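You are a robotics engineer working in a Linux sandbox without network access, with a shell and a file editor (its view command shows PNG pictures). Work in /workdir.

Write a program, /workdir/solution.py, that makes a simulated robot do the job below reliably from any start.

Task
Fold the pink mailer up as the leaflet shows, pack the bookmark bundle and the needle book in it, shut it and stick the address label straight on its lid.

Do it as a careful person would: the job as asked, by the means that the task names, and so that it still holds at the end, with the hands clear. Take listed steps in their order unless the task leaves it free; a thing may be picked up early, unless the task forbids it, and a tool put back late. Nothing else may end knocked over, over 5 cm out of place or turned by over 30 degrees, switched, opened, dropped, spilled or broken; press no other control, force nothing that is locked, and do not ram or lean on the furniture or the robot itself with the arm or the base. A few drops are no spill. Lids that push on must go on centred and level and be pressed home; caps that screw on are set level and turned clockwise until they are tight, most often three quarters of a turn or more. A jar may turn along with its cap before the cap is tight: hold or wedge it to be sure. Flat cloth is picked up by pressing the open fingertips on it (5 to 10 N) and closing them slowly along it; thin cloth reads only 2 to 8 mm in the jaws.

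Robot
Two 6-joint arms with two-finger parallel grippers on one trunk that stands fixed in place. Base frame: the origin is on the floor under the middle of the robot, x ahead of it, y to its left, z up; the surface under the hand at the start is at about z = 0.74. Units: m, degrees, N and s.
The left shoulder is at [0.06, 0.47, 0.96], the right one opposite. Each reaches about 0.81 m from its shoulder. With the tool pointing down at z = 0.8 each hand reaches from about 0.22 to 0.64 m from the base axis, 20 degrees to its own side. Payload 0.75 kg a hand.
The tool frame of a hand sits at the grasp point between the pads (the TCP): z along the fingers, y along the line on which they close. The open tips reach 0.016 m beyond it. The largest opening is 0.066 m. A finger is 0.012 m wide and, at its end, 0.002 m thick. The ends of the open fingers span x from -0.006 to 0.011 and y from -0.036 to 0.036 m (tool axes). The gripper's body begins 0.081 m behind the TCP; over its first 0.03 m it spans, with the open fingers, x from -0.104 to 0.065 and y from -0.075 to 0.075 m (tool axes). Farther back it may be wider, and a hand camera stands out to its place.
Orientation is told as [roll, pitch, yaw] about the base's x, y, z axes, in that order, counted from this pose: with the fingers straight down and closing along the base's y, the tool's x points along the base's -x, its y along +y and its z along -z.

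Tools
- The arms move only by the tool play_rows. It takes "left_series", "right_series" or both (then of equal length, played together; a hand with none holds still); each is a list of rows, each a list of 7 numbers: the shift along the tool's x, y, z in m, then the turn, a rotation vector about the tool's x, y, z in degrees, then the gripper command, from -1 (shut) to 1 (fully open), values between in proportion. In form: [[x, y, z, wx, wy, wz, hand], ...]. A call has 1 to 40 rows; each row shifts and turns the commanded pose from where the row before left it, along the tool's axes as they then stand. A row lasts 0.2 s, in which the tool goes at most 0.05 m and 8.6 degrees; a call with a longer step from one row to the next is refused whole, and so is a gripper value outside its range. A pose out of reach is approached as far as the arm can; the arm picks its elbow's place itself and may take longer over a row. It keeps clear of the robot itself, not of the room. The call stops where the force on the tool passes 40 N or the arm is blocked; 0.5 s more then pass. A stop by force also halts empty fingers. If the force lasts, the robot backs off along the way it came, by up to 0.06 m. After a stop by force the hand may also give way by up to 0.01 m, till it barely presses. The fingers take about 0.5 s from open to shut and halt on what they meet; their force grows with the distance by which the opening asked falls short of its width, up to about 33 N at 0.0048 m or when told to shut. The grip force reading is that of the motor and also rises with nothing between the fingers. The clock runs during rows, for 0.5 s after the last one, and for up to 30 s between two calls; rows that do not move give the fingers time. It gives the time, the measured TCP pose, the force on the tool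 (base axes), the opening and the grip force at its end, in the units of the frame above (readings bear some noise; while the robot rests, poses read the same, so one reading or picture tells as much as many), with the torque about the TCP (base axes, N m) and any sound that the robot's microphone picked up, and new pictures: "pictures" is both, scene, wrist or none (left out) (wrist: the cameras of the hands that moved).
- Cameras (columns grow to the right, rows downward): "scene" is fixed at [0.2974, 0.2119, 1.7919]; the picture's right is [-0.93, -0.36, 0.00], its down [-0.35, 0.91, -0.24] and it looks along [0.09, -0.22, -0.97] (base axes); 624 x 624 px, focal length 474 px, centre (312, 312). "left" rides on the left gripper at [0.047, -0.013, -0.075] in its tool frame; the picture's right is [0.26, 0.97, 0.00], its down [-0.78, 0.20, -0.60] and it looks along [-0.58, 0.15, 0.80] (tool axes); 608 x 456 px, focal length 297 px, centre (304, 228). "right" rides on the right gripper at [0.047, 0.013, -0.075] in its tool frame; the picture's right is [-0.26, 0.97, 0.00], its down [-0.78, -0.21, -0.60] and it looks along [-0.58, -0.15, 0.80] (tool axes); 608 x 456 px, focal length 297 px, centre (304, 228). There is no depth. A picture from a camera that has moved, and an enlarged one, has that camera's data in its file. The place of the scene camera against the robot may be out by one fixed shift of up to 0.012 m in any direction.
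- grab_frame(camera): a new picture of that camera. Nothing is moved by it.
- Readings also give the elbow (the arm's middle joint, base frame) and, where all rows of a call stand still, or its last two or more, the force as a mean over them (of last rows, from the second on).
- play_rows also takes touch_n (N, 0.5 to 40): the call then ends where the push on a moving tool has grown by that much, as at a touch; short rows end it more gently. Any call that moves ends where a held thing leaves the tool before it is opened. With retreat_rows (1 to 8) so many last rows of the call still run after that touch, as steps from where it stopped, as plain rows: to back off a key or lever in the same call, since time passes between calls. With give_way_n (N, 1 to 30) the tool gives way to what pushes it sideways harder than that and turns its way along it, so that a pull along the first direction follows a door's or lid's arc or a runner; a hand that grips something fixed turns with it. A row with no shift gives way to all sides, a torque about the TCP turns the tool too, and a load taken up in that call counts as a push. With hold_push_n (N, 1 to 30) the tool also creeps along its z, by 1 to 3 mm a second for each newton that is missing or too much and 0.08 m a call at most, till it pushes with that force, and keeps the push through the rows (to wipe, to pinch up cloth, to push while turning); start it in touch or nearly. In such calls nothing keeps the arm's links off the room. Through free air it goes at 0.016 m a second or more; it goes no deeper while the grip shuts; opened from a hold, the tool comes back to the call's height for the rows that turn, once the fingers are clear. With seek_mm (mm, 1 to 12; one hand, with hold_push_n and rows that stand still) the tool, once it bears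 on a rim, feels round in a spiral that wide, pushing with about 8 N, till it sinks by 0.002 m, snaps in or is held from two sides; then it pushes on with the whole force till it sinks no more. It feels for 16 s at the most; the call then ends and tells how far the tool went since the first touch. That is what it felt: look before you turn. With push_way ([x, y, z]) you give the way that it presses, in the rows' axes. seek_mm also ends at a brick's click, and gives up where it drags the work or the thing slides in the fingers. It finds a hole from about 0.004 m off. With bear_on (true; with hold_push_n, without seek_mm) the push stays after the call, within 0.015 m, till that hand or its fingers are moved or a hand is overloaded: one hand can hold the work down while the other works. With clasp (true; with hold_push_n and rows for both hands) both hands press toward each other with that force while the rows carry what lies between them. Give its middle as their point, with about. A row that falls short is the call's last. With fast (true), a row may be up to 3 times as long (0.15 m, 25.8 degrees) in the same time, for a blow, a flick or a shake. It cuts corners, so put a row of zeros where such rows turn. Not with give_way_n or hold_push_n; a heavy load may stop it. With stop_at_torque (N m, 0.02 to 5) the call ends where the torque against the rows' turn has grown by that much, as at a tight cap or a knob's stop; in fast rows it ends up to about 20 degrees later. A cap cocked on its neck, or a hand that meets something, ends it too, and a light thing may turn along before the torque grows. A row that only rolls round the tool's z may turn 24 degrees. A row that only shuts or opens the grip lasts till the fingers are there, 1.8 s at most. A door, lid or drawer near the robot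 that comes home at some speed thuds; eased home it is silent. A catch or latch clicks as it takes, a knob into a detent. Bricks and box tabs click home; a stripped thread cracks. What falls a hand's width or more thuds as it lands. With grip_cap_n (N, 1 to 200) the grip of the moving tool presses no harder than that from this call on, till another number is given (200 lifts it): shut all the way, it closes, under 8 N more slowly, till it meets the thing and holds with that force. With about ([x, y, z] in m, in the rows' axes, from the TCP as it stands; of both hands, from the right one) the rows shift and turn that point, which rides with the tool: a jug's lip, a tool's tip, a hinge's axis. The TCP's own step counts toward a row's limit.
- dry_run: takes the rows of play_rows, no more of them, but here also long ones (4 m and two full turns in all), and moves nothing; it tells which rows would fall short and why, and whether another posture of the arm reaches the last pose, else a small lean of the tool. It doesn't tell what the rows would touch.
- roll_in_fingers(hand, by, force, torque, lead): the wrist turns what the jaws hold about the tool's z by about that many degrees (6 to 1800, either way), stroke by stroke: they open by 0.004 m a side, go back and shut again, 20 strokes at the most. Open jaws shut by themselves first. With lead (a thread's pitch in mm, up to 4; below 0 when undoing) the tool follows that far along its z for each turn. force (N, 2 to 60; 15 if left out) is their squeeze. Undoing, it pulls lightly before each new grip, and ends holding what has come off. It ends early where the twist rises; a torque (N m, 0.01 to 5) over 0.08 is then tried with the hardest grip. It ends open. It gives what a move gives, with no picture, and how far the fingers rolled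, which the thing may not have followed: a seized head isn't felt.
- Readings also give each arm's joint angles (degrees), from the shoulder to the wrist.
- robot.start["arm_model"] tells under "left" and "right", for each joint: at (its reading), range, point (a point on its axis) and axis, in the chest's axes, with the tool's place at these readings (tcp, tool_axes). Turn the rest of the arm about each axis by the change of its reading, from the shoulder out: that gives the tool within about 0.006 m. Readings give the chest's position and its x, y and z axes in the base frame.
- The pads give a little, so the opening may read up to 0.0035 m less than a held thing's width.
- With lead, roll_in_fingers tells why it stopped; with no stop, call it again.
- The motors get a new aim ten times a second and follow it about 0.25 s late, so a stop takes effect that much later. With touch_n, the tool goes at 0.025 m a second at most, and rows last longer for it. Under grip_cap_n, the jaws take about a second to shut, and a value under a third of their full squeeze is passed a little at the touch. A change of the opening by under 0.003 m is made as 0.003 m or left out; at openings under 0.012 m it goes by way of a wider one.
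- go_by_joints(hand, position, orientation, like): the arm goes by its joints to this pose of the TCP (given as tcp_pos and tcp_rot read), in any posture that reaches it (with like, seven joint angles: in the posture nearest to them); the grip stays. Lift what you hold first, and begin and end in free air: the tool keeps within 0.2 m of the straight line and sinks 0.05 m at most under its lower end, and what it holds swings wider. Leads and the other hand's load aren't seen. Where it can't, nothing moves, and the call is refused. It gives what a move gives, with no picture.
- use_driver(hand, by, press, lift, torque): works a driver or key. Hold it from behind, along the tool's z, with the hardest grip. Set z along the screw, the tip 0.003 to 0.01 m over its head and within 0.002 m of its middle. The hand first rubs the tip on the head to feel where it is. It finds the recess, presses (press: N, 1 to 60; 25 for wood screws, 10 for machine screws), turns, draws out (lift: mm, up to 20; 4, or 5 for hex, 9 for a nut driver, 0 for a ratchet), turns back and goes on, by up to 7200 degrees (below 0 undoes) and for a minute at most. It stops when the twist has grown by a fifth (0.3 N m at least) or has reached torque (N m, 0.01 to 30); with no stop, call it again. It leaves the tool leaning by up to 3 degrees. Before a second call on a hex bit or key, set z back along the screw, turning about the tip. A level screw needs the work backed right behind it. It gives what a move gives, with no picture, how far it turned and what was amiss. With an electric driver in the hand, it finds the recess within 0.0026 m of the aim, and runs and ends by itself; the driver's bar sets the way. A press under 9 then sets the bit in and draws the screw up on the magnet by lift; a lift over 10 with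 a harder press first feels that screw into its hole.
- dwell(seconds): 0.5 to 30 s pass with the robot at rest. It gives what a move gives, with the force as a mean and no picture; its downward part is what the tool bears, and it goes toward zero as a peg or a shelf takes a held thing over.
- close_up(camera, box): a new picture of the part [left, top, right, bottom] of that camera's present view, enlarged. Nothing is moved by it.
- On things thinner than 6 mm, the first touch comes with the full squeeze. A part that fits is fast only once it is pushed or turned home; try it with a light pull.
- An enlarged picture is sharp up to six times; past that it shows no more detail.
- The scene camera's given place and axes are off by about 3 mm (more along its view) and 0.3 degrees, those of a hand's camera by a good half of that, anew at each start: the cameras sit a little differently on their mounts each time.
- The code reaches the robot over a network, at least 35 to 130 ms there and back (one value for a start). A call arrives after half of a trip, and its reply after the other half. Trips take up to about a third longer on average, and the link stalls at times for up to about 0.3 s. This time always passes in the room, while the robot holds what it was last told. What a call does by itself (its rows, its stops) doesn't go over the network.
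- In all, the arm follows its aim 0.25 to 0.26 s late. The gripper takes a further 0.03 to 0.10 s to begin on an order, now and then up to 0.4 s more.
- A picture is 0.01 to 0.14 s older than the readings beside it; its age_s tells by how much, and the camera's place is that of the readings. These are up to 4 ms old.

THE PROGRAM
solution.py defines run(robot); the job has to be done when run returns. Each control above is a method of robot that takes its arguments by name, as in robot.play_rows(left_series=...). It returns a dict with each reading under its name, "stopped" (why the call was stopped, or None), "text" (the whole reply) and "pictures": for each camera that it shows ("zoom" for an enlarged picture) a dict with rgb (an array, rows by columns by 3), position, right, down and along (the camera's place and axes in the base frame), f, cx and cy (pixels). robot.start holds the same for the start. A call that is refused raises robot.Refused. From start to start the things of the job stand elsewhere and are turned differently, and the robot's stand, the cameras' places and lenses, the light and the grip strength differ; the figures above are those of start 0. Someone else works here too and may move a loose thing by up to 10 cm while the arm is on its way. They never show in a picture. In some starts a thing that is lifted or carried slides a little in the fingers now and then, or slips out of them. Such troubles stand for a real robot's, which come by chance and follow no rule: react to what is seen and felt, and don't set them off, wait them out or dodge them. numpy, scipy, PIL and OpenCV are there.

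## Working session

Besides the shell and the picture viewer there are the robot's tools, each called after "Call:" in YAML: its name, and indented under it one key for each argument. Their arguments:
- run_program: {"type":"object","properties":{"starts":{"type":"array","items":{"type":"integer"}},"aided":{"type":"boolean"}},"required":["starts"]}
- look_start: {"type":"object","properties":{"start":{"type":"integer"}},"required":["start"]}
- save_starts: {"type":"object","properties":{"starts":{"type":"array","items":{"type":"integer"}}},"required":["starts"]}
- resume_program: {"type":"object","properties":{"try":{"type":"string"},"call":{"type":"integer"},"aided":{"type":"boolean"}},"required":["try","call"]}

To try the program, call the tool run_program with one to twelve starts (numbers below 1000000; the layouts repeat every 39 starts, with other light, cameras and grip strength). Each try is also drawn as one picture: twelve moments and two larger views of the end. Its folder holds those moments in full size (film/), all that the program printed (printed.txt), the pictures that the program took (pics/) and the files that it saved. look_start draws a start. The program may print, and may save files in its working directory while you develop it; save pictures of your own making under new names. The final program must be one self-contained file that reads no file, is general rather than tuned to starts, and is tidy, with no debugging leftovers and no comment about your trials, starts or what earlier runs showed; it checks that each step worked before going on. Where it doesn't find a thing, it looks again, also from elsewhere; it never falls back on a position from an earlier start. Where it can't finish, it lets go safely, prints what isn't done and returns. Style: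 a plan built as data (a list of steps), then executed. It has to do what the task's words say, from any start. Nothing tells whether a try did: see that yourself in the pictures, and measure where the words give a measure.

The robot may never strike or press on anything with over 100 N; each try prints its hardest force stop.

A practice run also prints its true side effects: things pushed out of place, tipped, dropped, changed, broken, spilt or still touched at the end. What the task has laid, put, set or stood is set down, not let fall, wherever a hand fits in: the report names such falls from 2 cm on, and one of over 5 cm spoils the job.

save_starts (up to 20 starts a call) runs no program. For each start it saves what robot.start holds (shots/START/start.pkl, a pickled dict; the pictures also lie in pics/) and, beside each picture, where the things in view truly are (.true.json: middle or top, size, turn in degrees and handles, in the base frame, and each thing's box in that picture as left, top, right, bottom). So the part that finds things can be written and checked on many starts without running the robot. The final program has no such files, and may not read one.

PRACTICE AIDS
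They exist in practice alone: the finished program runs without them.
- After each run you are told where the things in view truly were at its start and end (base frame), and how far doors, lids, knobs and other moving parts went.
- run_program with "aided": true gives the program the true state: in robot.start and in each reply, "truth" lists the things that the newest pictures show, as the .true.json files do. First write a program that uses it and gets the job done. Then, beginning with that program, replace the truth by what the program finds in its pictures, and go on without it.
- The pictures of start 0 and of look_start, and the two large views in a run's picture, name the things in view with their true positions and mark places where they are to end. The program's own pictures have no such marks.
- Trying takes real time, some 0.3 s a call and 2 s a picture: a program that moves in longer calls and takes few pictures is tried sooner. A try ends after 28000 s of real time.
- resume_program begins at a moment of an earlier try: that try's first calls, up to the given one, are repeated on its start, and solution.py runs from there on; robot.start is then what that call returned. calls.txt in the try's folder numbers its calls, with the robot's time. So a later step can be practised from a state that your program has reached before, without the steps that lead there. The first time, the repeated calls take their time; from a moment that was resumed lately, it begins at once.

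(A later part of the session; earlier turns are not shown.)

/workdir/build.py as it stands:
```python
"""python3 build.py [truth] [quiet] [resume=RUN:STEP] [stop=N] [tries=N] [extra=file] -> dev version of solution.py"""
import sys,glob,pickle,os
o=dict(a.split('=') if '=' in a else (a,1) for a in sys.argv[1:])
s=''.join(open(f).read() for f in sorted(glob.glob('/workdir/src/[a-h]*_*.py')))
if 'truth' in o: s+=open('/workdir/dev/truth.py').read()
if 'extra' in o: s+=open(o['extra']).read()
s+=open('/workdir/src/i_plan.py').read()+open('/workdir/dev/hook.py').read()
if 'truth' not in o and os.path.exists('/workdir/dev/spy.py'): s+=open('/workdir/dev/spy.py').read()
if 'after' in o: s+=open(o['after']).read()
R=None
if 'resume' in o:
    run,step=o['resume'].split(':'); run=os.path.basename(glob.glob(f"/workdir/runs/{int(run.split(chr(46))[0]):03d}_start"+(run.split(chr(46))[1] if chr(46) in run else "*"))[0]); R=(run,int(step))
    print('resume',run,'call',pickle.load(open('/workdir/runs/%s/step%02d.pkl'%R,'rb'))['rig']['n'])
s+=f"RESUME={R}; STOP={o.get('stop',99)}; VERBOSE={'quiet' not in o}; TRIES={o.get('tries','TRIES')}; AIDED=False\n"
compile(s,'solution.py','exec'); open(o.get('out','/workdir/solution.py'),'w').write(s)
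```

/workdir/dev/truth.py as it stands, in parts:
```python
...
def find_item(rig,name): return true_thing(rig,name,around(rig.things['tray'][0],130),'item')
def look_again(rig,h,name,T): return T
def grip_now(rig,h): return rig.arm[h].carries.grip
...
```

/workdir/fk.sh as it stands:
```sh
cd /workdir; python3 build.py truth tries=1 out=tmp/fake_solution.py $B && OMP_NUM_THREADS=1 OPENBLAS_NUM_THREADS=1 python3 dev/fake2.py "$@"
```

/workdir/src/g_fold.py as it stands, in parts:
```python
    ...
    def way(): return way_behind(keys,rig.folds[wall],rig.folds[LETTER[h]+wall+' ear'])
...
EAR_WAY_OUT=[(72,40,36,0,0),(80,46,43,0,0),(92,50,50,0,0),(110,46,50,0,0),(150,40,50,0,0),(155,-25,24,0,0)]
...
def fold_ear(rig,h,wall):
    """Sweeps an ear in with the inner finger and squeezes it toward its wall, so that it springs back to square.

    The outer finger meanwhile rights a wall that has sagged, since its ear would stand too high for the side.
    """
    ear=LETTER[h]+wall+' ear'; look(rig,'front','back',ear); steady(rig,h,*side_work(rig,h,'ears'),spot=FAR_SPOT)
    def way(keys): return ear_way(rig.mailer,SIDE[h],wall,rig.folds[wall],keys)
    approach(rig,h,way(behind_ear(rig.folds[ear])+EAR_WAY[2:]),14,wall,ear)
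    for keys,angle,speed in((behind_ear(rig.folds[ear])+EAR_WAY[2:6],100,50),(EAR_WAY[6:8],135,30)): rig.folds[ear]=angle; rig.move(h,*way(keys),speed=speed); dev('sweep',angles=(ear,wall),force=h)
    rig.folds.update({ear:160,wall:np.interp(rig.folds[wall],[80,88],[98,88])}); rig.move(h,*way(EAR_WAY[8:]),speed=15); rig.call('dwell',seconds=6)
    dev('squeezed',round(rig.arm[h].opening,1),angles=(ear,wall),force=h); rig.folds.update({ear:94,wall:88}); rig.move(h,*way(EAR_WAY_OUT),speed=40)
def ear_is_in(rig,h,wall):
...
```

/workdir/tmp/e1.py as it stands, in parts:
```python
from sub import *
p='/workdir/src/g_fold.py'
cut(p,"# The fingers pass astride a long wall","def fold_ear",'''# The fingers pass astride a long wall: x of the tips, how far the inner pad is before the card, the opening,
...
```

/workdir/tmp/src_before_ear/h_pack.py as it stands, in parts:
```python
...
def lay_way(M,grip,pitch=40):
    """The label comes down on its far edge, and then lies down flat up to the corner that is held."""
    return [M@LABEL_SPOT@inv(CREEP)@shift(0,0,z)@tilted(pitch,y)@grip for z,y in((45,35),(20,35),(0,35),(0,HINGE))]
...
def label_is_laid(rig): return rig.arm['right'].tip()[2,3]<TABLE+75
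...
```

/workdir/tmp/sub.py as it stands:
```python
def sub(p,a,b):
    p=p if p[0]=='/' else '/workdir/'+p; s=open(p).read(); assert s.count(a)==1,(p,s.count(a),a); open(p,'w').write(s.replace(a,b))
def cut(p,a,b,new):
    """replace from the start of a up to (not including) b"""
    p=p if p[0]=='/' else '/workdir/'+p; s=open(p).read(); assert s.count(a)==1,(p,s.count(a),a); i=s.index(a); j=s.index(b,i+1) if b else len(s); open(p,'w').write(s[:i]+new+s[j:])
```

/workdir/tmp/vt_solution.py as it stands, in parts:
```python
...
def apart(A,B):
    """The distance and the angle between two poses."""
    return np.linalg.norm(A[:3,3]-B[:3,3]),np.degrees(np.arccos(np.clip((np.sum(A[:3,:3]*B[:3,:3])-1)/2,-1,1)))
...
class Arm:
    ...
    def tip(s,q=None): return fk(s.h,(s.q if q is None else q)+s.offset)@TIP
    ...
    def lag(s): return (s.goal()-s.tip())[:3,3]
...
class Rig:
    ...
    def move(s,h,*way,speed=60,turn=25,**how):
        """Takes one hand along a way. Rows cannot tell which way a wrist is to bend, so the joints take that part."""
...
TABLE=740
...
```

```bash
cd /workdir; python3 - <<'EOF'
import sys; sys.path.insert(0,'tmp')
from sub import *
sub('src/g_fold.py',"force=h); rig.folds.update({ear:94,wall:88}); rig.move(h,*way(EAR_WAY_OUT),speed=40)","force=h); held_back=np.linalg.norm(rig.arm[h].lag())>20\n    rig.folds.update({ear:30 if held_back else 94,wall:88}); rig.move(h,*way(EAR_WAY_OUT),speed=40)")
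EOF
cat src/h_pack.py; grep -n -B8 -A8 "NOT DONE lay" runs/091_start38/log.txt | cut -c1-170
```

```text
## Packing and shutting
Load=namedtuple('Load','name grip origin')  # grip: the pose of the fingertips in the thing's frame
def item_grip(tilt): return shift(0,0,-12)@Ry(tilt)@hand((0,0,0),-EZ,EY,EX)
def way_in(M,name,grip,turn):
    """The way of a hand that brings a thing over the left wall and down into the mailer."""
    floor=ITEMS[name].floor; spots=[(-165,-43,99),(-40,-38,95),(0,-14,91),(0,-3,floor+46),(0,2,floor+21)]
    return [M@shift(*spot)@Rx(6)@Rz(turn)@grip for spot in spots]
def set_out(rig):
    """Leaves the mailer where it can be packed, shut and labelled, with both hands off it."""
    M=np.eye(4); work=[('left',way_in(M,'needle book',item_grip(0),180)[1:]),('left',shut_poses(M,rig.folds)[::3])]
    lay=lay_way(M,corner_grip(0,1)); make_room(rig,[*work,('right',[*lay,moved(lay[-1],M,0,-35,-6)])],'right')
    for h in HANDS: park(rig,h)
def is_set_out(rig):
    look(rig,'lid'); return not any(arm.holds for arm in rig.arm.values())
def pack(rig,name):
    """Takes a thing by its long sides and sets it down in the mailer."""
    h='left'; arm=rig.arm[h]; size=ITEMS[name].size; opening=min(66,size[1]+16); park(rig,h); look(rig,'lid'); item=find_item(rig,name)
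    card=cKDTree(at(rig.mailer,card_points(rig.folds)))
    def rate(option):
        grip=item_grip(option[0]); T=item@Rz(option[1])@grip
        return min(ease(rig,h,[up(T,95),T],card,'tray')[0],ease(rig,h,way_in(rig.mailer,name,grip,option[2]))[0])
    _,(tilt,turn,turn_in)=first_good([(tilt,turn,turn_in) for tilt in(0,12,-12,24,-24) for turn in(0,180) for turn_in in(180,0)],rate)
    grip=item_grip(tilt); item=item@Rz(turn); travel(rig,h,up(item@grip,60),ease(rig,h,[up(item@grip,95),item@grip])[1],opening,[up(item@grip,35)]); rig.settle(h)
    item=look_again(rig,h,name,item); T=item@grip; rig.move(h,up(T,20),free=True); rig.move(h,T,speed=30)
    if arm.lag()[2]<-5: raise Trouble(f'a finger came down on something beside the {name}')
    pinch(rig,h,size[1]-1,name,slack=3.5,wait=1,grip_cap_n=25); arm.carries=Load(name,grip,item)
    rig.move(h,up(T,95),speed=80); check_grip(rig,h); look(rig,'lid'); way=way_in(rig.mailer,name,grip,turn_in)
    rig.move(h,Swing(arm.solve(way[0],bend=ease(rig,h,way)[1])),free=True); check_grip(rig,h); look(rig)
    way=way_in(rig.mailer,name,grip_now(rig,h),turn_in); rig.move(h,*way[1:3],speed=80,free=True); check_grip(rig,h); rig.move(h,*way[3:],speed=40)
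    if arm.lag()[2]<-13: raise Trouble(f'the {name} does not go down into the mailer')
    arm.carries=None; unpinch(rig,h,size[1]+5,*[moved(way[4],rig.mailer,*d) for d in((0,-4,20),(0,-22,80-ITEMS[name].floor))],speed=40)
def grip_now(rig,h):
    """The grip on a carried thing, which may have slid along the fingers."""
    arm=rig.arm[h]; load=arm.carries; expected=arm.tip()@inv(load.grip); now,seen=search_thing([view_from(rig,h)],load.name,expected,24,0); slid=(inv(expected)@now)[0,3]; dev('in hand',round(seen,2),round(slid,1))
    return shift(-slid*(seen>.35),0,0)@load.grip
def is_packed(rig,name):
    size,floor=ITEMS[name]; plane=rig.mailer@shift(0,0,floor+size[2]); T,seen=search_thing(take_views(rig,around(plane,110),['left']),name,plane,56,90)
    corners=at(inv(rig.mailer)@T,CORNERS*size/2); dev('packed',round(seen,2),np.abs(corners[:,:2]).max(0).round())
    return seen>.5 and np.all(np.abs(corners[:,:2])<(92,60))
def check_grip(rig,h):
    arm=rig.arm[h]
    if abs(arm.opening-arm.held_width)>4:
        name=arm.carries.name; arm.carries=None; unpinch(rig,h,66); raise Trouble(f'the {name} slipped out of the fingers')
def put_back(rig,h):
    """Sets a carried thing down where it was taken."""
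    arm=rig.arm[h]; load=arm.carries; T=load.origin@load.grip; here=arm.goal()
    rig.move(h,up(here,max(0,TABLE+95-here[2,3]))); travel(rig,h,up(T,95),then=[up(T,30)]); rig.move(h,up(T,2),speed=30)
    arm.carries=None; unpinch(rig,h,66,up(T,70))
def on_lid(lid,tuck,name,d):
    """The point on the outside of the lid or its tuck flap that lies d beyond the crease between them."""
    return at(folded(name,{'back':90,'lid':lid,'tuck':tuck}),(2,209.9+d,0))
def lid_touch(M,point,slope,offset):
    R=Rx(slope)[:3,:3]; return posed(M,-1,point+5.8*sind(25)*R[:,2],R@lean(25,0),R@EY,-EX,offset)
def straddle(M,lid,tuck,slope=None,width=58):
    """One fingertip lies on the tuck flap; the other one on the lid, unless a slope of the hand is given."""
    point=on_lid(lid,tuck,'tuck',38); span=on_lid(lid,tuck,'lid',-34)-point
    if slope is None: slope,width=atan2d(span[2],span[1]),np.linalg.norm(span)
    return To(lid_touch(M,point,slope,-width/2),width,(0,0,-np.interp(lid,[0,50,70],[5,8,12])))
SHUT_KEYS=[(-15,88,0),(0,90,-6),(12,90,-12),(25,91),(35,95),(45,102),(52,109),(57,113),(63,113),(69,112)]
PUSH_HOME=[(74,50,30,14),(80,56,18,17),(86,58,8,19),(91,58,3,18)]  # the lid's angle, the opening, the slope, the push
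def shut_keys(folds):
    """The keys that are still to go from where the lid and its tuck flap stand."""
    lid,tuck=folds['lid'],folds['tuck']; slope=[np.interp(lid,[-15,12],[0,-12])]*int(lid<18)
    return [(lid,tuck,*slope),(lid+3,tuck+12,*slope)]+[key for key in SHUT_KEYS if key[0]>lid+6]
def shut_poses(M,folds):
    poses=[straddle(M,*key).pose for key in shut_keys(folds)]; return [moved(poses[0],M,0,12,22),*poses]
def shut(rig):
    """Draws the lid down by its tuck flap, steers the flap behind the front wall and pushes the lid home."""
    h='left'; arm=rig.arm[h]
    park(rig,'right'); look(rig,'lid','tuck'); approach(rig,h,shut_poses(rig.mailer,rig.folds),58,'lid','tuck')
    rig.move(h,*shut_poses(rig.mailer,rig.folds)[:2],free=True)
    for key in shut_keys(rig.folds)[1:]:
        rig.folds.update(lid=key[0],tuck=key[1]); rig.move(h,straddle(rig.mailer,*key),speed=30,turn=20); dev('lid',key[:2],angles=('lid','tuck'),force=h,when=key[0] in(0,35,57,69))
        if key[0] in(35,57): look(rig,slack=2)
    for lid,width,slope,push in PUSH_HOME:
        rig.folds.update(lid=lid,tuck=180-lid); T=lid_touch(rig.mailer,on_lid(lid,0,'lid',-31),slope,width/2)
        rig.move(h,To(T,width,-push*(rig.mailer@Rx(lid/2-45))[:3,2]),speed=25,wait=1); dev('home',lid,angles=('lid','tuck'),force=h)
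        if arm.lag()[2]<-10: break
    rig.move(h,Push(0),up(arm.goal(),70))
def is_shut(rig):
    look(rig,'lid',slack=10); return rig.folds['lid']>86
## The label
LABEL_SPOT=shift(20,2,60)  # where the leaflet shows it
HINGE=-11.5  # the line about which the label's free edge bends up
DROOP=7  # by how much the label hangs lower than the fingers point
CREEP=shift(0,4,0)@Rz(-2)  # how the label shifts as it lies down
def corner_grip(swing,flip):
    """The pads lie on the faces of the label's right front corner."""
    R=Rz(swing)[:3,:3]; return hand((30,-22,0),R@EY,EZ,flip*R@EX)
def tilted(pitch,y=HINGE): return shift(0,y,0)@Rx(-pitch)@shift(0,-y,0)
def peel_way(label,grip,pitch):
    """The lower pad, sloping by pitch, rises under the free edge and bends it up against the upper pad."""
    def under(bend,width,z=0): return To(label@shift(0,23.5*(cosd(pitch)-cosd(bend)),23.5*(sind(bend)-sind(pitch))+z)@tilted(pitch)@shift(0,0,width/2)@grip,width)
    start=under(0,50,-7)
    return [To(back(start.pose,30),50),start]+[under(share*pitch,width) for share,width in((0,50),(.25,40),(.5,28),(.75,16),(1,6),(1,0))]
def lay_way(M,grip,pitch=40):
    """The label comes down on its far edge, and then lies down flat up to the corner that is held."""
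    return [M@LABEL_SPOT@inv(CREEP)@shift(0,0,z)@tilted(pitch,y)@grip for z,y in((45,35),(20,35),(0,35),(0,HINGE))]
def peel_label(rig):
    h='right'; arm=rig.arm[h]
    if arm.carries: return
    stand_clear(rig); look(rig); label=find_label(rig)
    def poses(grip,pitch): way=peel_way(label,grip,pitch); return [way[0].pose,way[1].pose,way[-1].pose,up(way[-1].pose,85),*lay_way(rig.mailer,grip)]
    def rate(option): return ease(rig,h,poses(corner_grip(*option[:2]),option[2]),touch='feeder')[0]
    rating,(swing,flip,pitch)=first_good([(swing,flip,pitch) for pitch in(50,55,45,60,40,65,35,70) for swing in(0,-20,20) for flip in(1,-1)],rate)
    dev('label plan',round(rating),swing,flip,pitch)
    grip=corner_grip(swing,flip); start=poses(grip,pitch)[0]; travel(rig,h,up(start,15),ease(rig,h,poses(grip,pitch),touch='feeder')[1],50,[start]); rig.settle(h)
    label=look_again(rig,h,'label',label,enough=.25); way=peel_way(label,grip,pitch); rig.move(h,*way[:2],speed=30,free=True); rig.move(h,*way[2:],Grip(0,4),speed=20)
    dev('label pinch',round(arm.opening,1)); arm.carries=Load('label',grip,label); rig.move(h,up(way[-1].pose,20),speed=30); rig.move(h,up(way[-1].pose,85))
def label_is_held(rig):
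    """Brings the label over the lid, where the other hand sees how it lies in the fingers."""
    h='right'; arm=rig.arm[h]
    if not arm.carries: return False
    way=lay_way(rig.mailer,arm.carries.grip); travel(rig,h,way[0]); rig.settle(h); expected=arm.tip()@inv(arm.carries.grip)@tilted(DROOP)
    peer(rig,'left',expected); label,seen=search_thing(take_views(rig,around(expected,90),['left']),'label',expected,16,20); dev('label held',round(seen,2),diff(expected,label))
    length,angle=apart(expected,label); label=between(expected,label,.5 if length<7 and angle<4 else 1)@tilted(-DROOP)
    if seen>.55: arm.carries=arm.carries._replace(grip=inv(label)@arm.tip())
    if seen<.3: arm.carries=None
    return arm.carries is not None
def lay_label(rig):
    h='right'; look(rig,slack=10); way=lay_way(rig.mailer,rig.arm[h].carries.grip); rig.move(h,*way[:2],free=True); rig.settle(h); look(rig)
    way=lay_way(rig.mailer,rig.arm[h].carries.grip); rig.move(h,way[1],free=True); rig.move(h,*way[2:],speed=20,wait=2)
def label_is_laid(rig): return rig.arm['right'].tip()[2,3]<TABLE+75
def dab(rig,points,force):
    """Presses the label down at these points with the left fingertips, and stays on the last one."""
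    h='left'; other=rig.arm['right']; busy=cKDTree(arm_points(other.h,other.q+other.offset,12))
    def poses(leaning): return [stand(rig.mailer@LABEL_SPOT,-1,(x,y,0),*leaning) for x,y in points]
    def rate(leaning): return ease(rig,h,[up(poses(leaning)[0],40),*poses(leaning)],busy,width=0)[0]
    rating,leaning=first_good([(tilt,azimuth,roll) for roll in(90,-90,0) for tilt in(20,28,35,44,10) for azimuth in(15,35,0,-30)],rate); dev('dab',round(rating),leaning)
    way=poses(leaning); let_go(rig,h); travel(rig,h,up(way[0],40),ease(rig,h,[up(way[0],40),*way])[1],0)
    for T in way[:-1]: rig.move(h,up(T,12),T,Push(force),Grip(0,2),Push(0),up(T,12),speed=50)
    rig.move(h,up(way[-1],12),way[-1],Push(force+3),speed=50); rig.arm[h].holds='label'
def leave_label(rig):
    """The glue clings to the lower finger, so the other hand sticks the label down while that one slides out."""
    h='right'; arm=rig.arm[h]
    if arm.carries:
        dab(rig,[(-30,23),(0,23),(30,23),(-30,0),(8,7)],9); T=lay_way(rig.mailer,arm.carries.grip)[-1]; T=T@shift(0,6*np.sign(T[2,1]),0)
        rig.move(h,To(T,12),Grip(12,2),speed=20); arm.carries=None
        for d in(6,12,20,35): rig.move(h,moved(T,rig.mailer,0,-d,0),speed=20,wait=2)
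        rig.move(h,up(arm.goal(),40))
    park(rig,h); let_go(rig,'left')
def label_is_on(rig):
    peer(rig,'left',rig.mailer@LABEL_SPOT,260); look(rig,slack=10); spot=rig.mailer@LABEL_SPOT
    label,seen=search_thing(take_views(rig,around(spot,90),['left']),'label',spot,32,30); dev('label on',round(seen,2),diff(spot,label))
    return seen>.5 and np.all(np.abs(at(inv(rig.mailer)@label,CORNERS*(45,35,0))[:,:2])<(88,54))
def rub_label(rig):
    """Presses the label down all over, from its middle outward."""
    dab(rig,[(0,0),(-30,0),(-30,23),(0,23),(30,23),(30,0),(30,-23),(0,-23),(-30,-23)],9); let_go(rig,'left')
def stand_clear(rig):
    for h in HANDS: park(rig,h)
def is_clear(rig): return all(np.linalg.norm(arm.tip()[:3,3]-rig.mailer[:3,3])>200 for arm in rig.arm.values())
372-850 1167 again label 0.5 1 1
373-852 1172 label pinch 0.0
374-857 1180 peer left 24
375-862 1186 thing label err(6.1,12.9,0.2) z865 46
376-862 1186 label held 0.72 (1.8,0.4,7.4)
377-862 1186 == 21 lay the label on the lid
378-864 1186 look (-0.4,-0.5,0.3) err(3.0,12.9,0.3) 525/11
379-868 1190 look (-0.0,0.1,0.2) err(3.0,13.0,0.5) 486/8
380:870 1194 NOT DONE lay the label on the lid
381-872 1194 look (-0.0,-0.8,-0.1) err(2.9,12.2,0.4) 522/15
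382-876 1198 look (-0.1,0.7,0.3) err(2.8,12.9,0.7) 474/9
383-878 1202 == 22 let go of the label
384-878 1202 dab 8 (44, 35, 90)
385-893 1241 by joints [ 0.1  1.6  0.  -0.6 -0.3  1.1]
386-895 1246 peer left 24
387-901 1250 look (1.3,1.3,-0.5) err(4.0,13.2,0.1) 1092/10
388-903 1250 thing label err(2.8,11.7,-0.3) z800 3
```

```bash
cd /workdir; python3 - <<'EOF'
import sys; sys.path.insert(0,'tmp')
from sub import *
sub('src/h_pack.py',"def label_is_laid(rig): return rig.arm['right'].tip()[2,3]<TABLE+75","def label_is_laid(rig):\n    arm=rig.arm['right']; return apart(arm.tip(),lay_way(rig.mailer,arm.carries.grip)[-1])[0]<17")
EOF
B="stop=99" timeout 500 sh fk.sh 0 5 2>&1 | tail -8; python3 build.py quiet; df -h /workdir | tail -1
```

```text
Traceback (most recent call last):
  File "/workdir/dev/fake2.py", line 60, in <module>
    for o in p.imap(one,starts): print(o,flush=True)
             ~~~~~~^^^^^^^^^^^^
TypeError: look_again() got an unexpected keyword argument 'enough'
/dev/vda        252G   22G   60G  27% /
```

```bash
cd /workdir; grep -n "def look_again" dev/*.py; sed -i 's/def look_again(rig,h,name,T)/def look_again(rig,h,name,T,enough=0)/' dev/truth.py; B="stop=99" timeout 500 sh fk.sh 0 5 2>&1 | tail -8; python3 build.py quiet
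```

```text
dev/truth.py:74:def look_again(rig,h,name,T): return T
   raise the left side: l.rail/front:-2(pry)
   raise the right side: r.rail/front:-2(pry)
   roll the right side in: l.rail/r.rail:4(roll_side)
5: sim 1016s flips 8
  raise the front wall: tight way right -7
   raise the left side: l.rail/front:-2(pry)
   raise the right side: r.rail/front:-2(pry)
   roll the right side in: l.rail/r.rail:4(roll_side)
```

Call:
run_program:
  starts: [39,44,47,51,53,55,60,61,70,72,79,102]
  aided: true

```text
start 39: the program ran to its end; ended at 1256 s after 891 calls; force stops 0; side effects: none; picture: runs/099_start39/film.png
truly, at the start (base frame, m): pink mailer middle [0.357, -0.019, 0.741], turned -114.0 degrees; bookmark bundle middle [0.46, 0.282, 0.753], turned 134.0 degrees; pink mailer inside top [0.36, -0.021, 0.743], turned -114.0 degrees; needle book middle [0.538, 0.351, 0.753], turned 128.0 degrees; address label middle [0.399, -0.416, 0.815], turned -65.0 degrees; pink mailer left inner wall middle [0.433, 0.149, 0.741], turned to -0.0 degrees (shut 90.0, open 0.0); pink mailer left front ear middle [0.33, 0.114, 0.741], turned to -0.0 degrees (shut 90.0, open 0.0); pink mailer left wall top middle [0.42, 0.12, 0.741], turned to -0.0 degrees (shut 90.0, open 0.0); pink mailer left outer wall middle [0.407, 0.09, 0.741], turned to -0.0 degrees (shut 90.0, open 0.0); pink mailer right front ear middle [0.239, -0.087, 0.741], turned to -0.0 degrees (shut 90.0, open 0.0); pink mailer right outer wall middle [0.307, -0.129, 0.741], turned to -0.0 degrees (shut 90.0, open 0.0); pink mailer right wall top middle [0.293, -0.159, 0.741], turned to -0.0 degrees (shut 90.0, open 0.0); white order tray middle [0.501, 0.318, 0.746], turned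 132.0 degrees; pink mailer front wall middle [0.283, 0.014, 0.741], turned to 0.0 degrees (shut 90.0, open 0.0); pink mailer left back ear middle [0.475, 0.048, 0.741], turned to 0.0 degrees (shut 90.0, open 0.0); pink mailer right inner wall middle [0.28, -0.188, 0.741], turned to 0.0 degrees (shut 90.0, open 0.0)
truly, at the end (base frame, m): pink mailer middle [0.348, 0.022, 0.741], turned -83.0 degrees; address label middle [0.349, 0.005, 0.8], turned -86.0 degrees; label feeder middle [0.442, -0.396, 0.777], turned -66.0 degrees; white order tray middle [0.5, 0.318, 0.746], turned 132.0 degrees; pink mailer left wall top middle [0.338, 0.109, 0.8], turned to 92.5 degrees (shut 90.0, open 0.0); pink mailer left outer wall middle [0.338, 0.112, 0.771], turned to 89.5 degrees (shut 90.0, open 0.0); pink mailer left front ear middle [0.309, 0.105, 0.77], turned to 89.4 degrees (shut 90.0, open 0.0); pink mailer left inner wall middle [0.338, 0.105, 0.772], turned to 86.8 degrees (shut 90.0, open 0.0); pink mailer left lid wing middle [0.34, 0.099, 0.777], turned to 95.2 degrees (shut 90.0, open 0.0); pink mailer right wall top middle [0.358, -0.066, 0.8], turned to 92.2 degrees (shut 90.0, open 0.0); pink mailer right front ear middle [0.329, -0.069, 0.77], turned to 89.4 degrees (shut 90.0, open 0.0); pink mailer right outer wall middle [0.359, -0.069, 0.771], turned to 89.5 degrees (shut 90.0, open 0.0); pink mailer right inner wall middle [0.358, -0.062, 0.772], turned to 87.1 degrees (shut 90.0, open 0.0); pink mailer right lid wing middle [0.358, -0.055, 0.777], turned to 96.0 degrees (shut 90.0, open 0.0); yellow t-shirt middle [0.6, -0.63, 0.78], its own corners (two of the hem, then the upper outer ends) [[0.587, -0.66, 0.751], [0.596, -0.602, 0.747], [0.571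, -0.544, 0.746], [0.654, -0.68, 0.746]], the middle of its top edge [0.604, -0.587, 0.791], 17% lying open; pink mailer lid middle [0.349, 0.022, 0.798], turned to 91.5 degrees (shut 90.0, open 0.0)
truly, parts that move: pink mailer left inner wall turns from 90 (shut) to 0 (open) degrees: -0 at the start, -0 to 118.8 on the way, 86.8 at the end; pink mailer left front ear turns from 90 (shut) to 0 (open) degrees: -0 at the start, -28 to 164 on the way, 89.4 at the end; pink mailer left wall top turns from 90 (shut) to 0 (open) degrees: -0 at the start, -0.6 to 98.3 on the way, 92.5 at the end; pink mailer left outer wall turns from 90 (shut) to 0 (open) degrees: -0 at the start, -3.6 to 90.6 on the way, 89.5 at the end; pink mailer right front ear turns from 90 (shut) to 0 (open) degrees: -0 at the start, -27.9 to 162.5 on the way, 89.4 at the end; pink mailer right outer wall turns from 90 (shut) to 0 (open) degrees: -0 at the start, -5.8 to 90.6 on the way, 89.5 at the end; pink mailer right wall top turns from 90 (shut) to 0 (open) degrees: -0 at the start, -0.3 to 98.3 on the way, 92.2 at the end; pink mailer front wall turns from 90 (shut) to 0 (open) degrees: 0 at the start, 0 to 146.6 on the way, 89.3 at the end
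calls 891 sim 1256 real 1129

start 44: the program ran to its end; ended at 1282 s after 864 calls; force stops 0; side effects: none; picture: runs/099_start44/film.png
truly, at the start (base frame, m): pink mailer middle [0.324, -0.048, 0.741], turned -97.0 degrees; bookmark bundle middle [0.48, 0.352, 0.753], turned 5.0 degrees; pink mailer inside top [0.328, -0.049, 0.743], turned -97.0 degrees; needle book middle [0.486, 0.247, 0.753], turned -1.0 degrees; address label middle [0.393, -0.4, 0.815], turned -56.0 degrees; pink mailer right outer wall middle [0.309, -0.168, 0.741], turned to -0.0 degrees (shut 90.0, open 0.0); pink mailer right back ear middle [0.389, -0.167, 0.741], turned to 0.0 degrees (shut 90.0, open 0.0); pink mailer right wall top middle [0.305, -0.2, 0.741], turned to -0.0 degrees (shut 90.0, open 0.0); pink mailer back wall middle [0.404, -0.058, 0.741], turned to -0.0 degrees (shut 90.0, open 0.0); pink mailer right front ear middle [0.231, -0.148, 0.741], turned to -0.0 degrees (shut 90.0, open 0.0); pink mailer front wall middle [0.244, -0.038, 0.741], turned to 0.0 degrees (shut 90.0, open 0.0); pink mailer right inner wall middle [0.301, -0.232, 0.741], turned to -0.0 degrees (shut 90.0, open 0.0); pink mailer left inner wall middle [0.346, 0.136, 0.741], turned to -0.0 degrees (shut 90.0, open 0.0); pink mailer right lid wing middle [0.471, -0.168, 0.741], turned to 0.0 degrees (shut 90.0, open 0.0); pink mailer left wall top middle [0.342, 0.104, 0.741], turned to -0.0 degrees (shut 90.0, open 0.0); pink mailer lid middle [0.483, -0.068, 0.741], turned to -0.0 degrees (shut 90.0, open 0.0)
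truly, at the end (base frame, m): pink mailer middle [0.371, 0.037, 0.741], turned -79.0 degrees; address label middle [0.373, 0.019, 0.8], turned -81.0 degrees; label feeder middle [0.433, -0.373, 0.777], turned -56.0 degrees; white order tray middle [0.483, 0.297, 0.746], turned 3.0 degrees; pink mailer left wall top middle [0.354, 0.123, 0.8], turned to 92.9 degrees (shut 90.0, open 0.0); pink mailer left outer wall middle [0.353, 0.126, 0.771], turned to 89.5 degrees (shut 90.0, open 0.0); pink mailer left front ear middle [0.325, 0.117, 0.77], turned to 89.4 degrees (shut 90.0, open 0.0); pink mailer left inner wall middle [0.355, 0.119, 0.771], turned to 86.4 degrees (shut 90.0, open 0.0); pink mailer left lid wing middle [0.357, 0.113, 0.777], turned to 94.4 degrees (shut 90.0, open 0.0); yellow t-shirt middle [0.55, -0.63, 0.78], its own corners (two of the hem, then the upper outer ends) [[0.537, -0.66, 0.751], [0.546, -0.602, 0.747], [0.521, -0.544, 0.746], [0.604, -0.68, 0.746]], the middle of its top edge [0.554, -0.587, 0.791], 17% lying open; pink mailer lid middle [0.371, 0.037, 0.798], turned to 91.5 degrees (shut 90.0, open 0.0); pink mailer right front ear middle [0.358, -0.055, 0.77], turned to 89.4 degrees (shut 90.0, open 0.0); pink mailer right wall top middle [0.387, -0.05, 0.8], turned to 93.4 degrees (shut 90.0, open 0.0); pink mailer right outer wall middle [0.388, -0.053, 0.771], turned to 89.5 degrees (shut 90.0, open 0.0); pink mailer back wall middle [0.421, 0.046, 0.771], turned to 91.2 degrees (shut 90.0, open 0.0); pink mailer tuck flap middle [0.323, 0.027, 0.77], turned to 88.1 degrees (shut 90.0, open 0.0)
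truly, parts that move: pink mailer right outer wall turns from 90 (shut) to 0 (open) degrees: -0 at the start, -3.2 to 90.6 on the way, 89.5 at the end; pink mailer right back ear turns from 90 (shut) to 0 (open) degrees: 0 at the start, -56.3 to 160.2 on the way, 89.5 at the end; pink mailer right wall top turns from 90 (shut) to 0 (open) degrees: -0 at the start, -0.4 to 98.6 on the way, 93.4 at the end; pink mailer back wall turns from 90 (shut) to 0 (open) degrees: -0 at the start, -0.2 to 154.2 on the way, 91.2 at the end; pink mailer right front ear turns from 90 (shut) to 0 (open) degrees: -0 at the start, -41.8 to 161.6 on the way, 89.4 at the end; pink mailer front wall turns from 90 (shut) to 0 (open) degrees: 0 at the start, 0 to 150.1 on the way, 89.3 at the end; pink mailer right inner wall turns from 90 (shut) to 0 (open) degrees: -0 at the start, -0 to 111.1 on the way, 85.9 at the end; pink mailer left inner wall turns from 90 (shut) to 0 (open) degrees: -0 at the start, -0 to 110.8 on the way, 86.4 at the end
calls 864 sim 1282 real 1175

start 47: the program ran to its end; ended at 1219 s after 867 calls; force stops 0; side effects: none; picture: runs/099_start47/film.png
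truly, at the start (base frame, m): pink mailer middle [0.382, -0.066, 0.741], turned -112.0 degrees; bookmark bundle middle [0.411, 0.293, 0.753], turned 145.0 degrees; pink mailer inside top [0.385, -0.067, 0.743], turned -112.0 degrees; needle book middle [0.475, 0.376, 0.753], turned 139.0 degrees; address label middle [0.44, -0.378, 0.815], turned -112.0 degrees; white order tray middle [0.445, 0.336, 0.746], turned 143.0 degrees; pink mailer left inner wall middle [0.452, 0.106, 0.741], turned to -0.0 degrees (shut 90.0, open 0.0); pink mailer left wall top middle [0.44, 0.076, 0.741], turned to -0.0 degrees (shut 90.0, open 0.0); pink mailer left front ear middle [0.35, 0.066, 0.741], turned to -0.0 degrees (shut 90.0, open 0.0); pink mailer left outer wall middle [0.427, 0.046, 0.741], turned to -0.0 degrees (shut 90.0, open 0.0); pink mailer right front ear middle [0.266, -0.137, 0.741], turned to -0.0 degrees (shut 90.0, open 0.0); pink mailer front wall middle [0.307, -0.035, 0.741], turned to 0.0 degrees (shut 90.0, open 0.0); pink mailer right outer wall middle [0.336, -0.177, 0.741], turned to -0.0 degrees (shut 90.0, open 0.0); pink mailer right wall top middle [0.323, -0.208, 0.741], turned to -0.0 degrees (shut 90.0, open 0.0); pink mailer right inner wall middle [0.311, -0.237, 0.741], turned to -0.0 degrees (shut 90.0, open 0.0); pink mailer left back ear middle [0.497, 0.006, 0.741], turned to 0.0 degrees (shut 90.0, open 0.0)
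truly, at the end (base frame, m): pink mailer middle [0.369, 0.035, 0.741], turned -79.0 degrees; address label middle [0.371, 0.016, 0.8], turned -81.0 degrees; white order tray middle [0.445, 0.336, 0.746], turned 143.0 degrees; label feeder middle [0.485, -0.397, 0.777], turned -112.0 degrees; pink mailer left wall top middle [0.352, 0.122, 0.8], turned to 93.0 degrees (shut 90.0, open 0.0); pink mailer left outer wall middle [0.352, 0.125, 0.771], turned to 89.5 degrees (shut 90.0, open 0.0); pink mailer left front ear middle [0.324, 0.116, 0.77], turned to 89.4 degrees (shut 90.0, open 0.0); pink mailer left inner wall middle [0.353, 0.118, 0.771], turned to 86.3 degrees (shut 90.0, open 0.0); pink mailer left lid wing middle [0.355, 0.112, 0.777], turned to 93.9 degrees (shut 90.0, open 0.0); pink mailer right wall top middle [0.385, -0.051, 0.8], turned to 93.6 degrees (shut 90.0, open 0.0); pink mailer right front ear middle [0.356, -0.056, 0.77], turned to 89.4 degrees (shut 90.0, open 0.0); pink mailer lid middle [0.369, 0.036, 0.798], turned to 91.5 degrees (shut 90.0, open 0.0); pink mailer right outer wall middle [0.386, -0.054, 0.771], turned to 89.5 degrees (shut 90.0, open 0.0); pink mailer right inner wall middle [0.384, -0.047, 0.771], turned to 85.7 degrees (shut 90.0, open 0.0); pink mailer right lid wing middle [0.384, -0.042, 0.777], turned to 91.6 degrees (shut 90.0, open 0.0); pink mailer back wall middle [0.419, 0.045, 0.771], turned to 91.2 degrees (shut 90.0, open 0.0)
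truly, parts that move: pink mailer left inner wall turns from 90 (shut) to 0 (open) degrees: -0 at the start, -0 to 114.3 on the way, 86.3 at the end; pink mailer left wall top turns from 90 (shut) to 0 (open) degrees: -0 at the start, -0.6 to 98.3 on the way, 93 at the end; pink mailer left front ear turns from 90 (shut) to 0 (open) degrees: -0 at the start, -28.3 to 162.1 on the way, 89.4 at the end; pink mailer left outer wall turns from 90 (shut) to 0 (open) degrees: -0 at the start, -5.4 to 90.5 on the way, 89.5 at the end; pink mailer right front ear turns from 90 (shut) to 0 (open) degrees: -0 at the start, -27.9 to 161.2 on the way, 89.4 at the end; pink mailer front wall turns from 90 (shut) to 0 (open) degrees: 0 at the start, 0 to 146.5 on the way, 89.3 at the end; pink mailer right outer wall turns from 90 (shut) to 0 (open) degrees: -0 at the start, -7.6 to 90.7 on the way, 89.5 at the end; pink mailer right wall top turns from 90 (shut) to 0 (open) degrees: -0 at the start, -0.4 to 98.4 on the way, 93.6 at the end
calls 867 sim 1219 real 1115

start 51: the program ran to its end; ended at 1244 s after 873 calls; force stops 0; side effects: none; picture: runs/099_start51/film.png
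truly, at the start (base frame, m): pink mailer middle [0.293, -0.063, 0.741], turned -110.0 degrees; bookmark bundle middle [0.442, 0.339, 0.753], turned 97.0 degrees; pink mailer inside top [0.296, -0.064, 0.743], turned -110.0 degrees; needle book middle [0.547, 0.349, 0.753], turned 91.0 degrees; address label middle [0.387, -0.423, 0.815], turned -77.0 degrees; pink mailer back wall middle [0.369, -0.09, 0.741], turned to -0.0 degrees (shut 90.0, open 0.0); pink mailer right back ear middle [0.33, -0.193, 0.741], turned to 0.0 degrees (shut 90.0, open 0.0); pink mailer right outer wall middle [0.252, -0.176, 0.741], turned to -0.0 degrees (shut 90.0, open 0.0); pink mailer lid middle [0.444, -0.117, 0.741], turned to -0.0 degrees (shut 90.0, open 0.0); pink mailer right lid wing middle [0.41, -0.212, 0.741], turned to 0.0 degrees (shut 90.0, open 0.0); pink mailer right wall top middle [0.241, -0.207, 0.741], turned to -0.0 degrees (shut 90.0, open 0.0); pink mailer front wall middle [0.217, -0.036, 0.741], turned to 0.0 degrees (shut 90.0, open 0.0); pink mailer left back ear middle [0.405, 0.014, 0.741], turned to 0.0 degrees (shut 90.0, open 0.0); pink mailer right front ear middle [0.181, -0.139, 0.741], turned to -0.0 degrees (shut 90.0, open 0.0); pink mailer right inner wall middle [0.23, -0.237, 0.741], turned to 0.0 degrees (shut 90.0, open 0.0); pink mailer left outer wall middle [0.333, 0.051, 0.741], turned to -0.0 degrees (shut 90.0, open 0.0)
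truly, at the end (base frame, m): pink mailer middle [0.382, 0.023, 0.741], turned -79.0 degrees; address label middle [0.384, 0.003, 0.8], turned -78.0 degrees; label feeder middle [0.431, -0.413, 0.777], turned -78.0 degrees; white order tray middle [0.497, 0.344, 0.746], turned 95.0 degrees; pink mailer left wall top middle [0.366, 0.109, 0.8], turned to 93.1 degrees (shut 90.0, open 0.0); pink mailer left outer wall middle [0.365, 0.112, 0.771], turned to 89.5 degrees (shut 90.0, open 0.0); pink mailer left front ear middle [0.337, 0.103, 0.77], turned to 89.4 degrees (shut 90.0, open 0.0); pink mailer left lid wing middle [0.369, 0.1, 0.777], turned to 93.0 degrees (shut 90.0, open 0.0); yellow t-shirt middle [0.551, -0.629, 0.78], its own corners (two of the hem, then the upper outer ends) [[0.537, -0.66, 0.751], [0.547, -0.602, 0.747], [0.521, -0.544, 0.746], [0.604, -0.68, 0.746]], the middle of its top edge [0.554, -0.587, 0.791], 17% lying open; pink mailer right wall top middle [0.399, -0.063, 0.8], turned to 93.9 degrees (shut 90.0, open 0.0); pink mailer right front ear middle [0.37, -0.069, 0.77], turned to 89.4 degrees (shut 90.0, open 0.0); pink mailer right outer wall middle [0.399, -0.067, 0.771], turned to 89.5 degrees (shut 90.0, open 0.0); pink mailer right inner wall middle [0.398, -0.06, 0.771], turned to 85.4 degrees (shut 90.0, open 0.0); pink mailer right lid wing middle [0.398, -0.053, 0.777], turned to 96.6 degrees (shut 90.0, open 0.0); pink mailer lid middle [0.383, 0.023, 0.798], turned to 91.5 degrees (shut 90.0, open 0.0); pink mailer front wall middle [0.331, 0.013, 0.771], turned to 89.3 degrees (shut 90.0, open 0.0)
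truly, parts that move: pink mailer back wall turns from 90 (shut) to 0 (open) degrees: -0 at the start, -0.1 to 154.9 on the way, 91.2 at the end; pink mailer right back ear turns from 90 (shut) to 0 (open) degrees: 0 at the start, -58.8 to 165.3 on the way, 89.5 at the end; pink mailer right outer wall turns from 90 (shut) to 0 (open) degrees: -0 at the start, -5.7 to 90.6 on the way, 89.5 at the end; pink mailer lid turns from 90 (shut) to 0 (open) degrees: -0 at the start, -59.2 to 91.5 on the way, 91.5 at the end; pink mailer right lid wing turns from 90 (shut) to 0 (open) degrees: 0 at the start, 0 to 165 on the way, 96.6 at the end; pink mailer right wall top turns from 90 (shut) to 0 (open) degrees: -0 at the start, -0.8 to 98.4 on the way, 93.9 at the end; pink mailer front wall turns from 90 (shut) to 0 (open) degrees: 0 at the start, 0 to 147.4 on the way, 89.3 at the end; pink mailer left back ear turns from 90 (shut) to 0 (open) degrees: 0 at the start, -58.8 to 161.2 on the way, 89.5 at the end
calls 873 sim 1244 real 1131

start 53: the program ran to its end; ended at 1233 s after 886 calls; force stops 0; side effects: none; picture: runs/099_start53/film.png
truly, at the start (base frame, m): pink mailer middle [0.363, -0.047, 0.741], turned -75.0 degrees; bookmark bundle middle [0.364, 0.319, 0.753], turned 113.0 degrees; pink mailer inside top [0.366, -0.046, 0.743], turned -75.0 degrees; needle book middle [0.462, 0.357, 0.753], turned 107.0 degrees; address label middle [0.379, -0.325, 0.815], turned -86.0 degrees; pink mailer front wall middle [0.285, -0.067, 0.741], turned to 0.0 degrees (shut 90.0, open 0.0); pink mailer left inner wall middle [0.315, 0.132, 0.741], turned to -0.0 degrees (shut 90.0, open 0.0); pink mailer right front ear middle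 [0.314, -0.173, 0.741], turned to -0.0 degrees (shut 90.0, open 0.0); pink mailer left wall top middle [0.323, 0.102, 0.741], turned to -0.0 degrees (shut 90.0, open 0.0); pink mailer right outer wall middle [0.393, -0.163, 0.741], turned to -0.0 degrees (shut 90.0, open 0.0); pink mailer left outer wall middle [0.332, 0.07, 0.741], turned to -0.0 degrees (shut 90.0, open 0.0); pink mailer right wall top middle [0.402, -0.195, 0.741], turned to -0.0 degrees (shut 90.0, open 0.0); pink mailer left back ear middle [0.411, 0.08, 0.741], turned to 0.0 degrees (shut 90.0, open 0.0); pink mailer back wall middle [0.441, -0.026, 0.741], turned to -0.0 degrees (shut 90.0, open 0.0); pink mailer right back ear middle [0.468, -0.133, 0.741], turned to 0.0 degrees (shut 90.0, open 0.0); pink mailer left front ear middle [0.258, 0.039, 0.741], turned to -0.0 degrees (shut 90.0, open 0.0)
truly, at the end (base frame, m): pink mailer middle [0.38, 0.052, 0.741], turned -79.0 degrees; address label middle [0.382, 0.034, 0.8], turned -79.0 degrees; label feeder middle [0.426, -0.323, 0.777], turned -86.0 degrees; white order tray middle [0.416, 0.339, 0.746], turned 111.0 degrees; pink mailer left wall top middle [0.364, 0.138, 0.8], turned to 93.2 degrees (shut 90.0, open 0.0); pink mailer left outer wall middle [0.363, 0.141, 0.771], turned to 89.5 degrees (shut 90.0, open 0.0); pink mailer left front ear middle [0.335, 0.133, 0.77], turned to 89.4 degrees (shut 90.0, open 0.0); pink mailer left inner wall middle [0.365, 0.134, 0.771], turned to 86.1 degrees (shut 90.0, open 0.0); pink mailer left lid wing middle [0.367, 0.128, 0.777], turned to 95.1 degrees (shut 90.0, open 0.0); yellow t-shirt middle [0.6, -0.579, 0.78], its own corners (two of the hem, then the upper outer ends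) [[0.587, -0.61, 0.751], [0.597, -0.552, 0.747], [0.571, -0.494, 0.746], [0.654, -0.63, 0.746]], the middle of its top edge [0.604, -0.537, 0.791], 17% lying open; pink mailer lid middle [0.38, 0.052, 0.798], turned to 91.5 degrees (shut 90.0, open 0.0); pink mailer front wall middle [0.329, 0.042, 0.771], turned to 89.3 degrees (shut 90.0, open 0.0); pink mailer tuck flap middle [0.332, 0.043, 0.77], turned to 88.1 degrees (shut 90.0, open 0.0); pink mailer back wall middle [0.43, 0.061, 0.771], turned to 91.2 degrees (shut 90.0, open 0.0); pink mailer right front ear middle [0.367, -0.04, 0.77], turned to 89.4 degrees (shut 90.0, open 0.0); pink mailer right wall top middle [0.396, -0.034, 0.8], turned to 91.6 degrees (shut 90.0, open 0.0)
truly, parts that move: pink mailer front wall turns from 90 (shut) to 0 (open) degrees: 0 at the start, 0 to 147.2 on the way, 89.3 at the end; pink mailer left inner wall turns from 90 (shut) to 0 (open) degrees: -0 at the start, -0 to 119.1 on the way, 86.1 at the end; pink mailer right front ear turns from 90 (shut) to 0 (open) degrees: -0 at the start, -28.8 to 160.9 on the way, 89.4 at the end; pink mailer left wall top turns from 90 (shut) to 0 (open) degrees: -0 at the start, -0.4 to 95.7 on the way, 93.2 at the end; pink mailer right outer wall turns from 90 (shut) to 0 (open) degrees: -0 at the start, -6.5 to 90.6 on the way, 89.5 at the end; pink mailer left outer wall turns from 90 (shut) to 0 (open) degrees: -0 at the start, -4.8 to 90.5 on the way, 89.5 at the end; pink mailer right wall top turns from 90 (shut) to 0 (open) degrees: -0 at the start, -0.3 to 98.4 on the way, 91.6 at the end; pink mailer left back ear turns from 90 (shut) to 0 (open) degrees: 0 at the start, -51.2 to 158.1 on the way, 89.5 at the end
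calls 886 sim 1232 real 1083

start 55: the program ran to its end; ended at 1286 s after 896 calls; force stops 0; side effects: none; picture: runs/099_start55/film.png
truly, at the start (base frame, m): pink mailer middle [0.374, -0.001, 0.741], turned -63.0 degrees; bookmark bundle middle [0.452, 0.29, 0.753], turned 86.0 degrees; pink mailer inside top [0.378, 0.001, 0.743], turned -63.0 degrees; needle book middle [0.557, 0.279, 0.753], turned 80.0 degrees; address label middle [0.418, -0.375, 0.815], turned -106.0 degrees; white order tray middle [0.507, 0.284, 0.746], turned 84.0 degrees; pink mailer right front ear middle [0.353, -0.135, 0.741], turned to -0.0 degrees (shut 90.0, open 0.0); pink mailer front wall middle [0.302, -0.037, 0.741], turned to 0.0 degrees (shut 90.0, open 0.0); pink mailer left lid wing middle [0.472, 0.162, 0.741], turned to 0.0 degrees (shut 90.0, open 0.0); pink mailer right outer wall middle [0.428, -0.109, 0.741], turned to -0.0 degrees (shut 90.0, open 0.0); pink mailer right wall top middle [0.443, -0.138, 0.741], turned to -0.0 degrees (shut 90.0, open 0.0); pink mailer left back ear middle [0.396, 0.133, 0.741], turned to 0.0 degrees (shut 90.0, open 0.0); pink mailer right inner wall middle [0.458, -0.166, 0.741], turned to -0.0 degrees (shut 90.0, open 0.0); pink mailer right back ear middle [0.495, -0.063, 0.741], turned to 0.0 degrees (shut 90.0, open 0.0); pink mailer back wall middle [0.447, 0.036, 0.741], turned to -0.0 degrees (shut 90.0, open 0.0); pink mailer left inner wall middle [0.291, 0.165, 0.741], turned to -0.0 degrees (shut 90.0, open 0.0)
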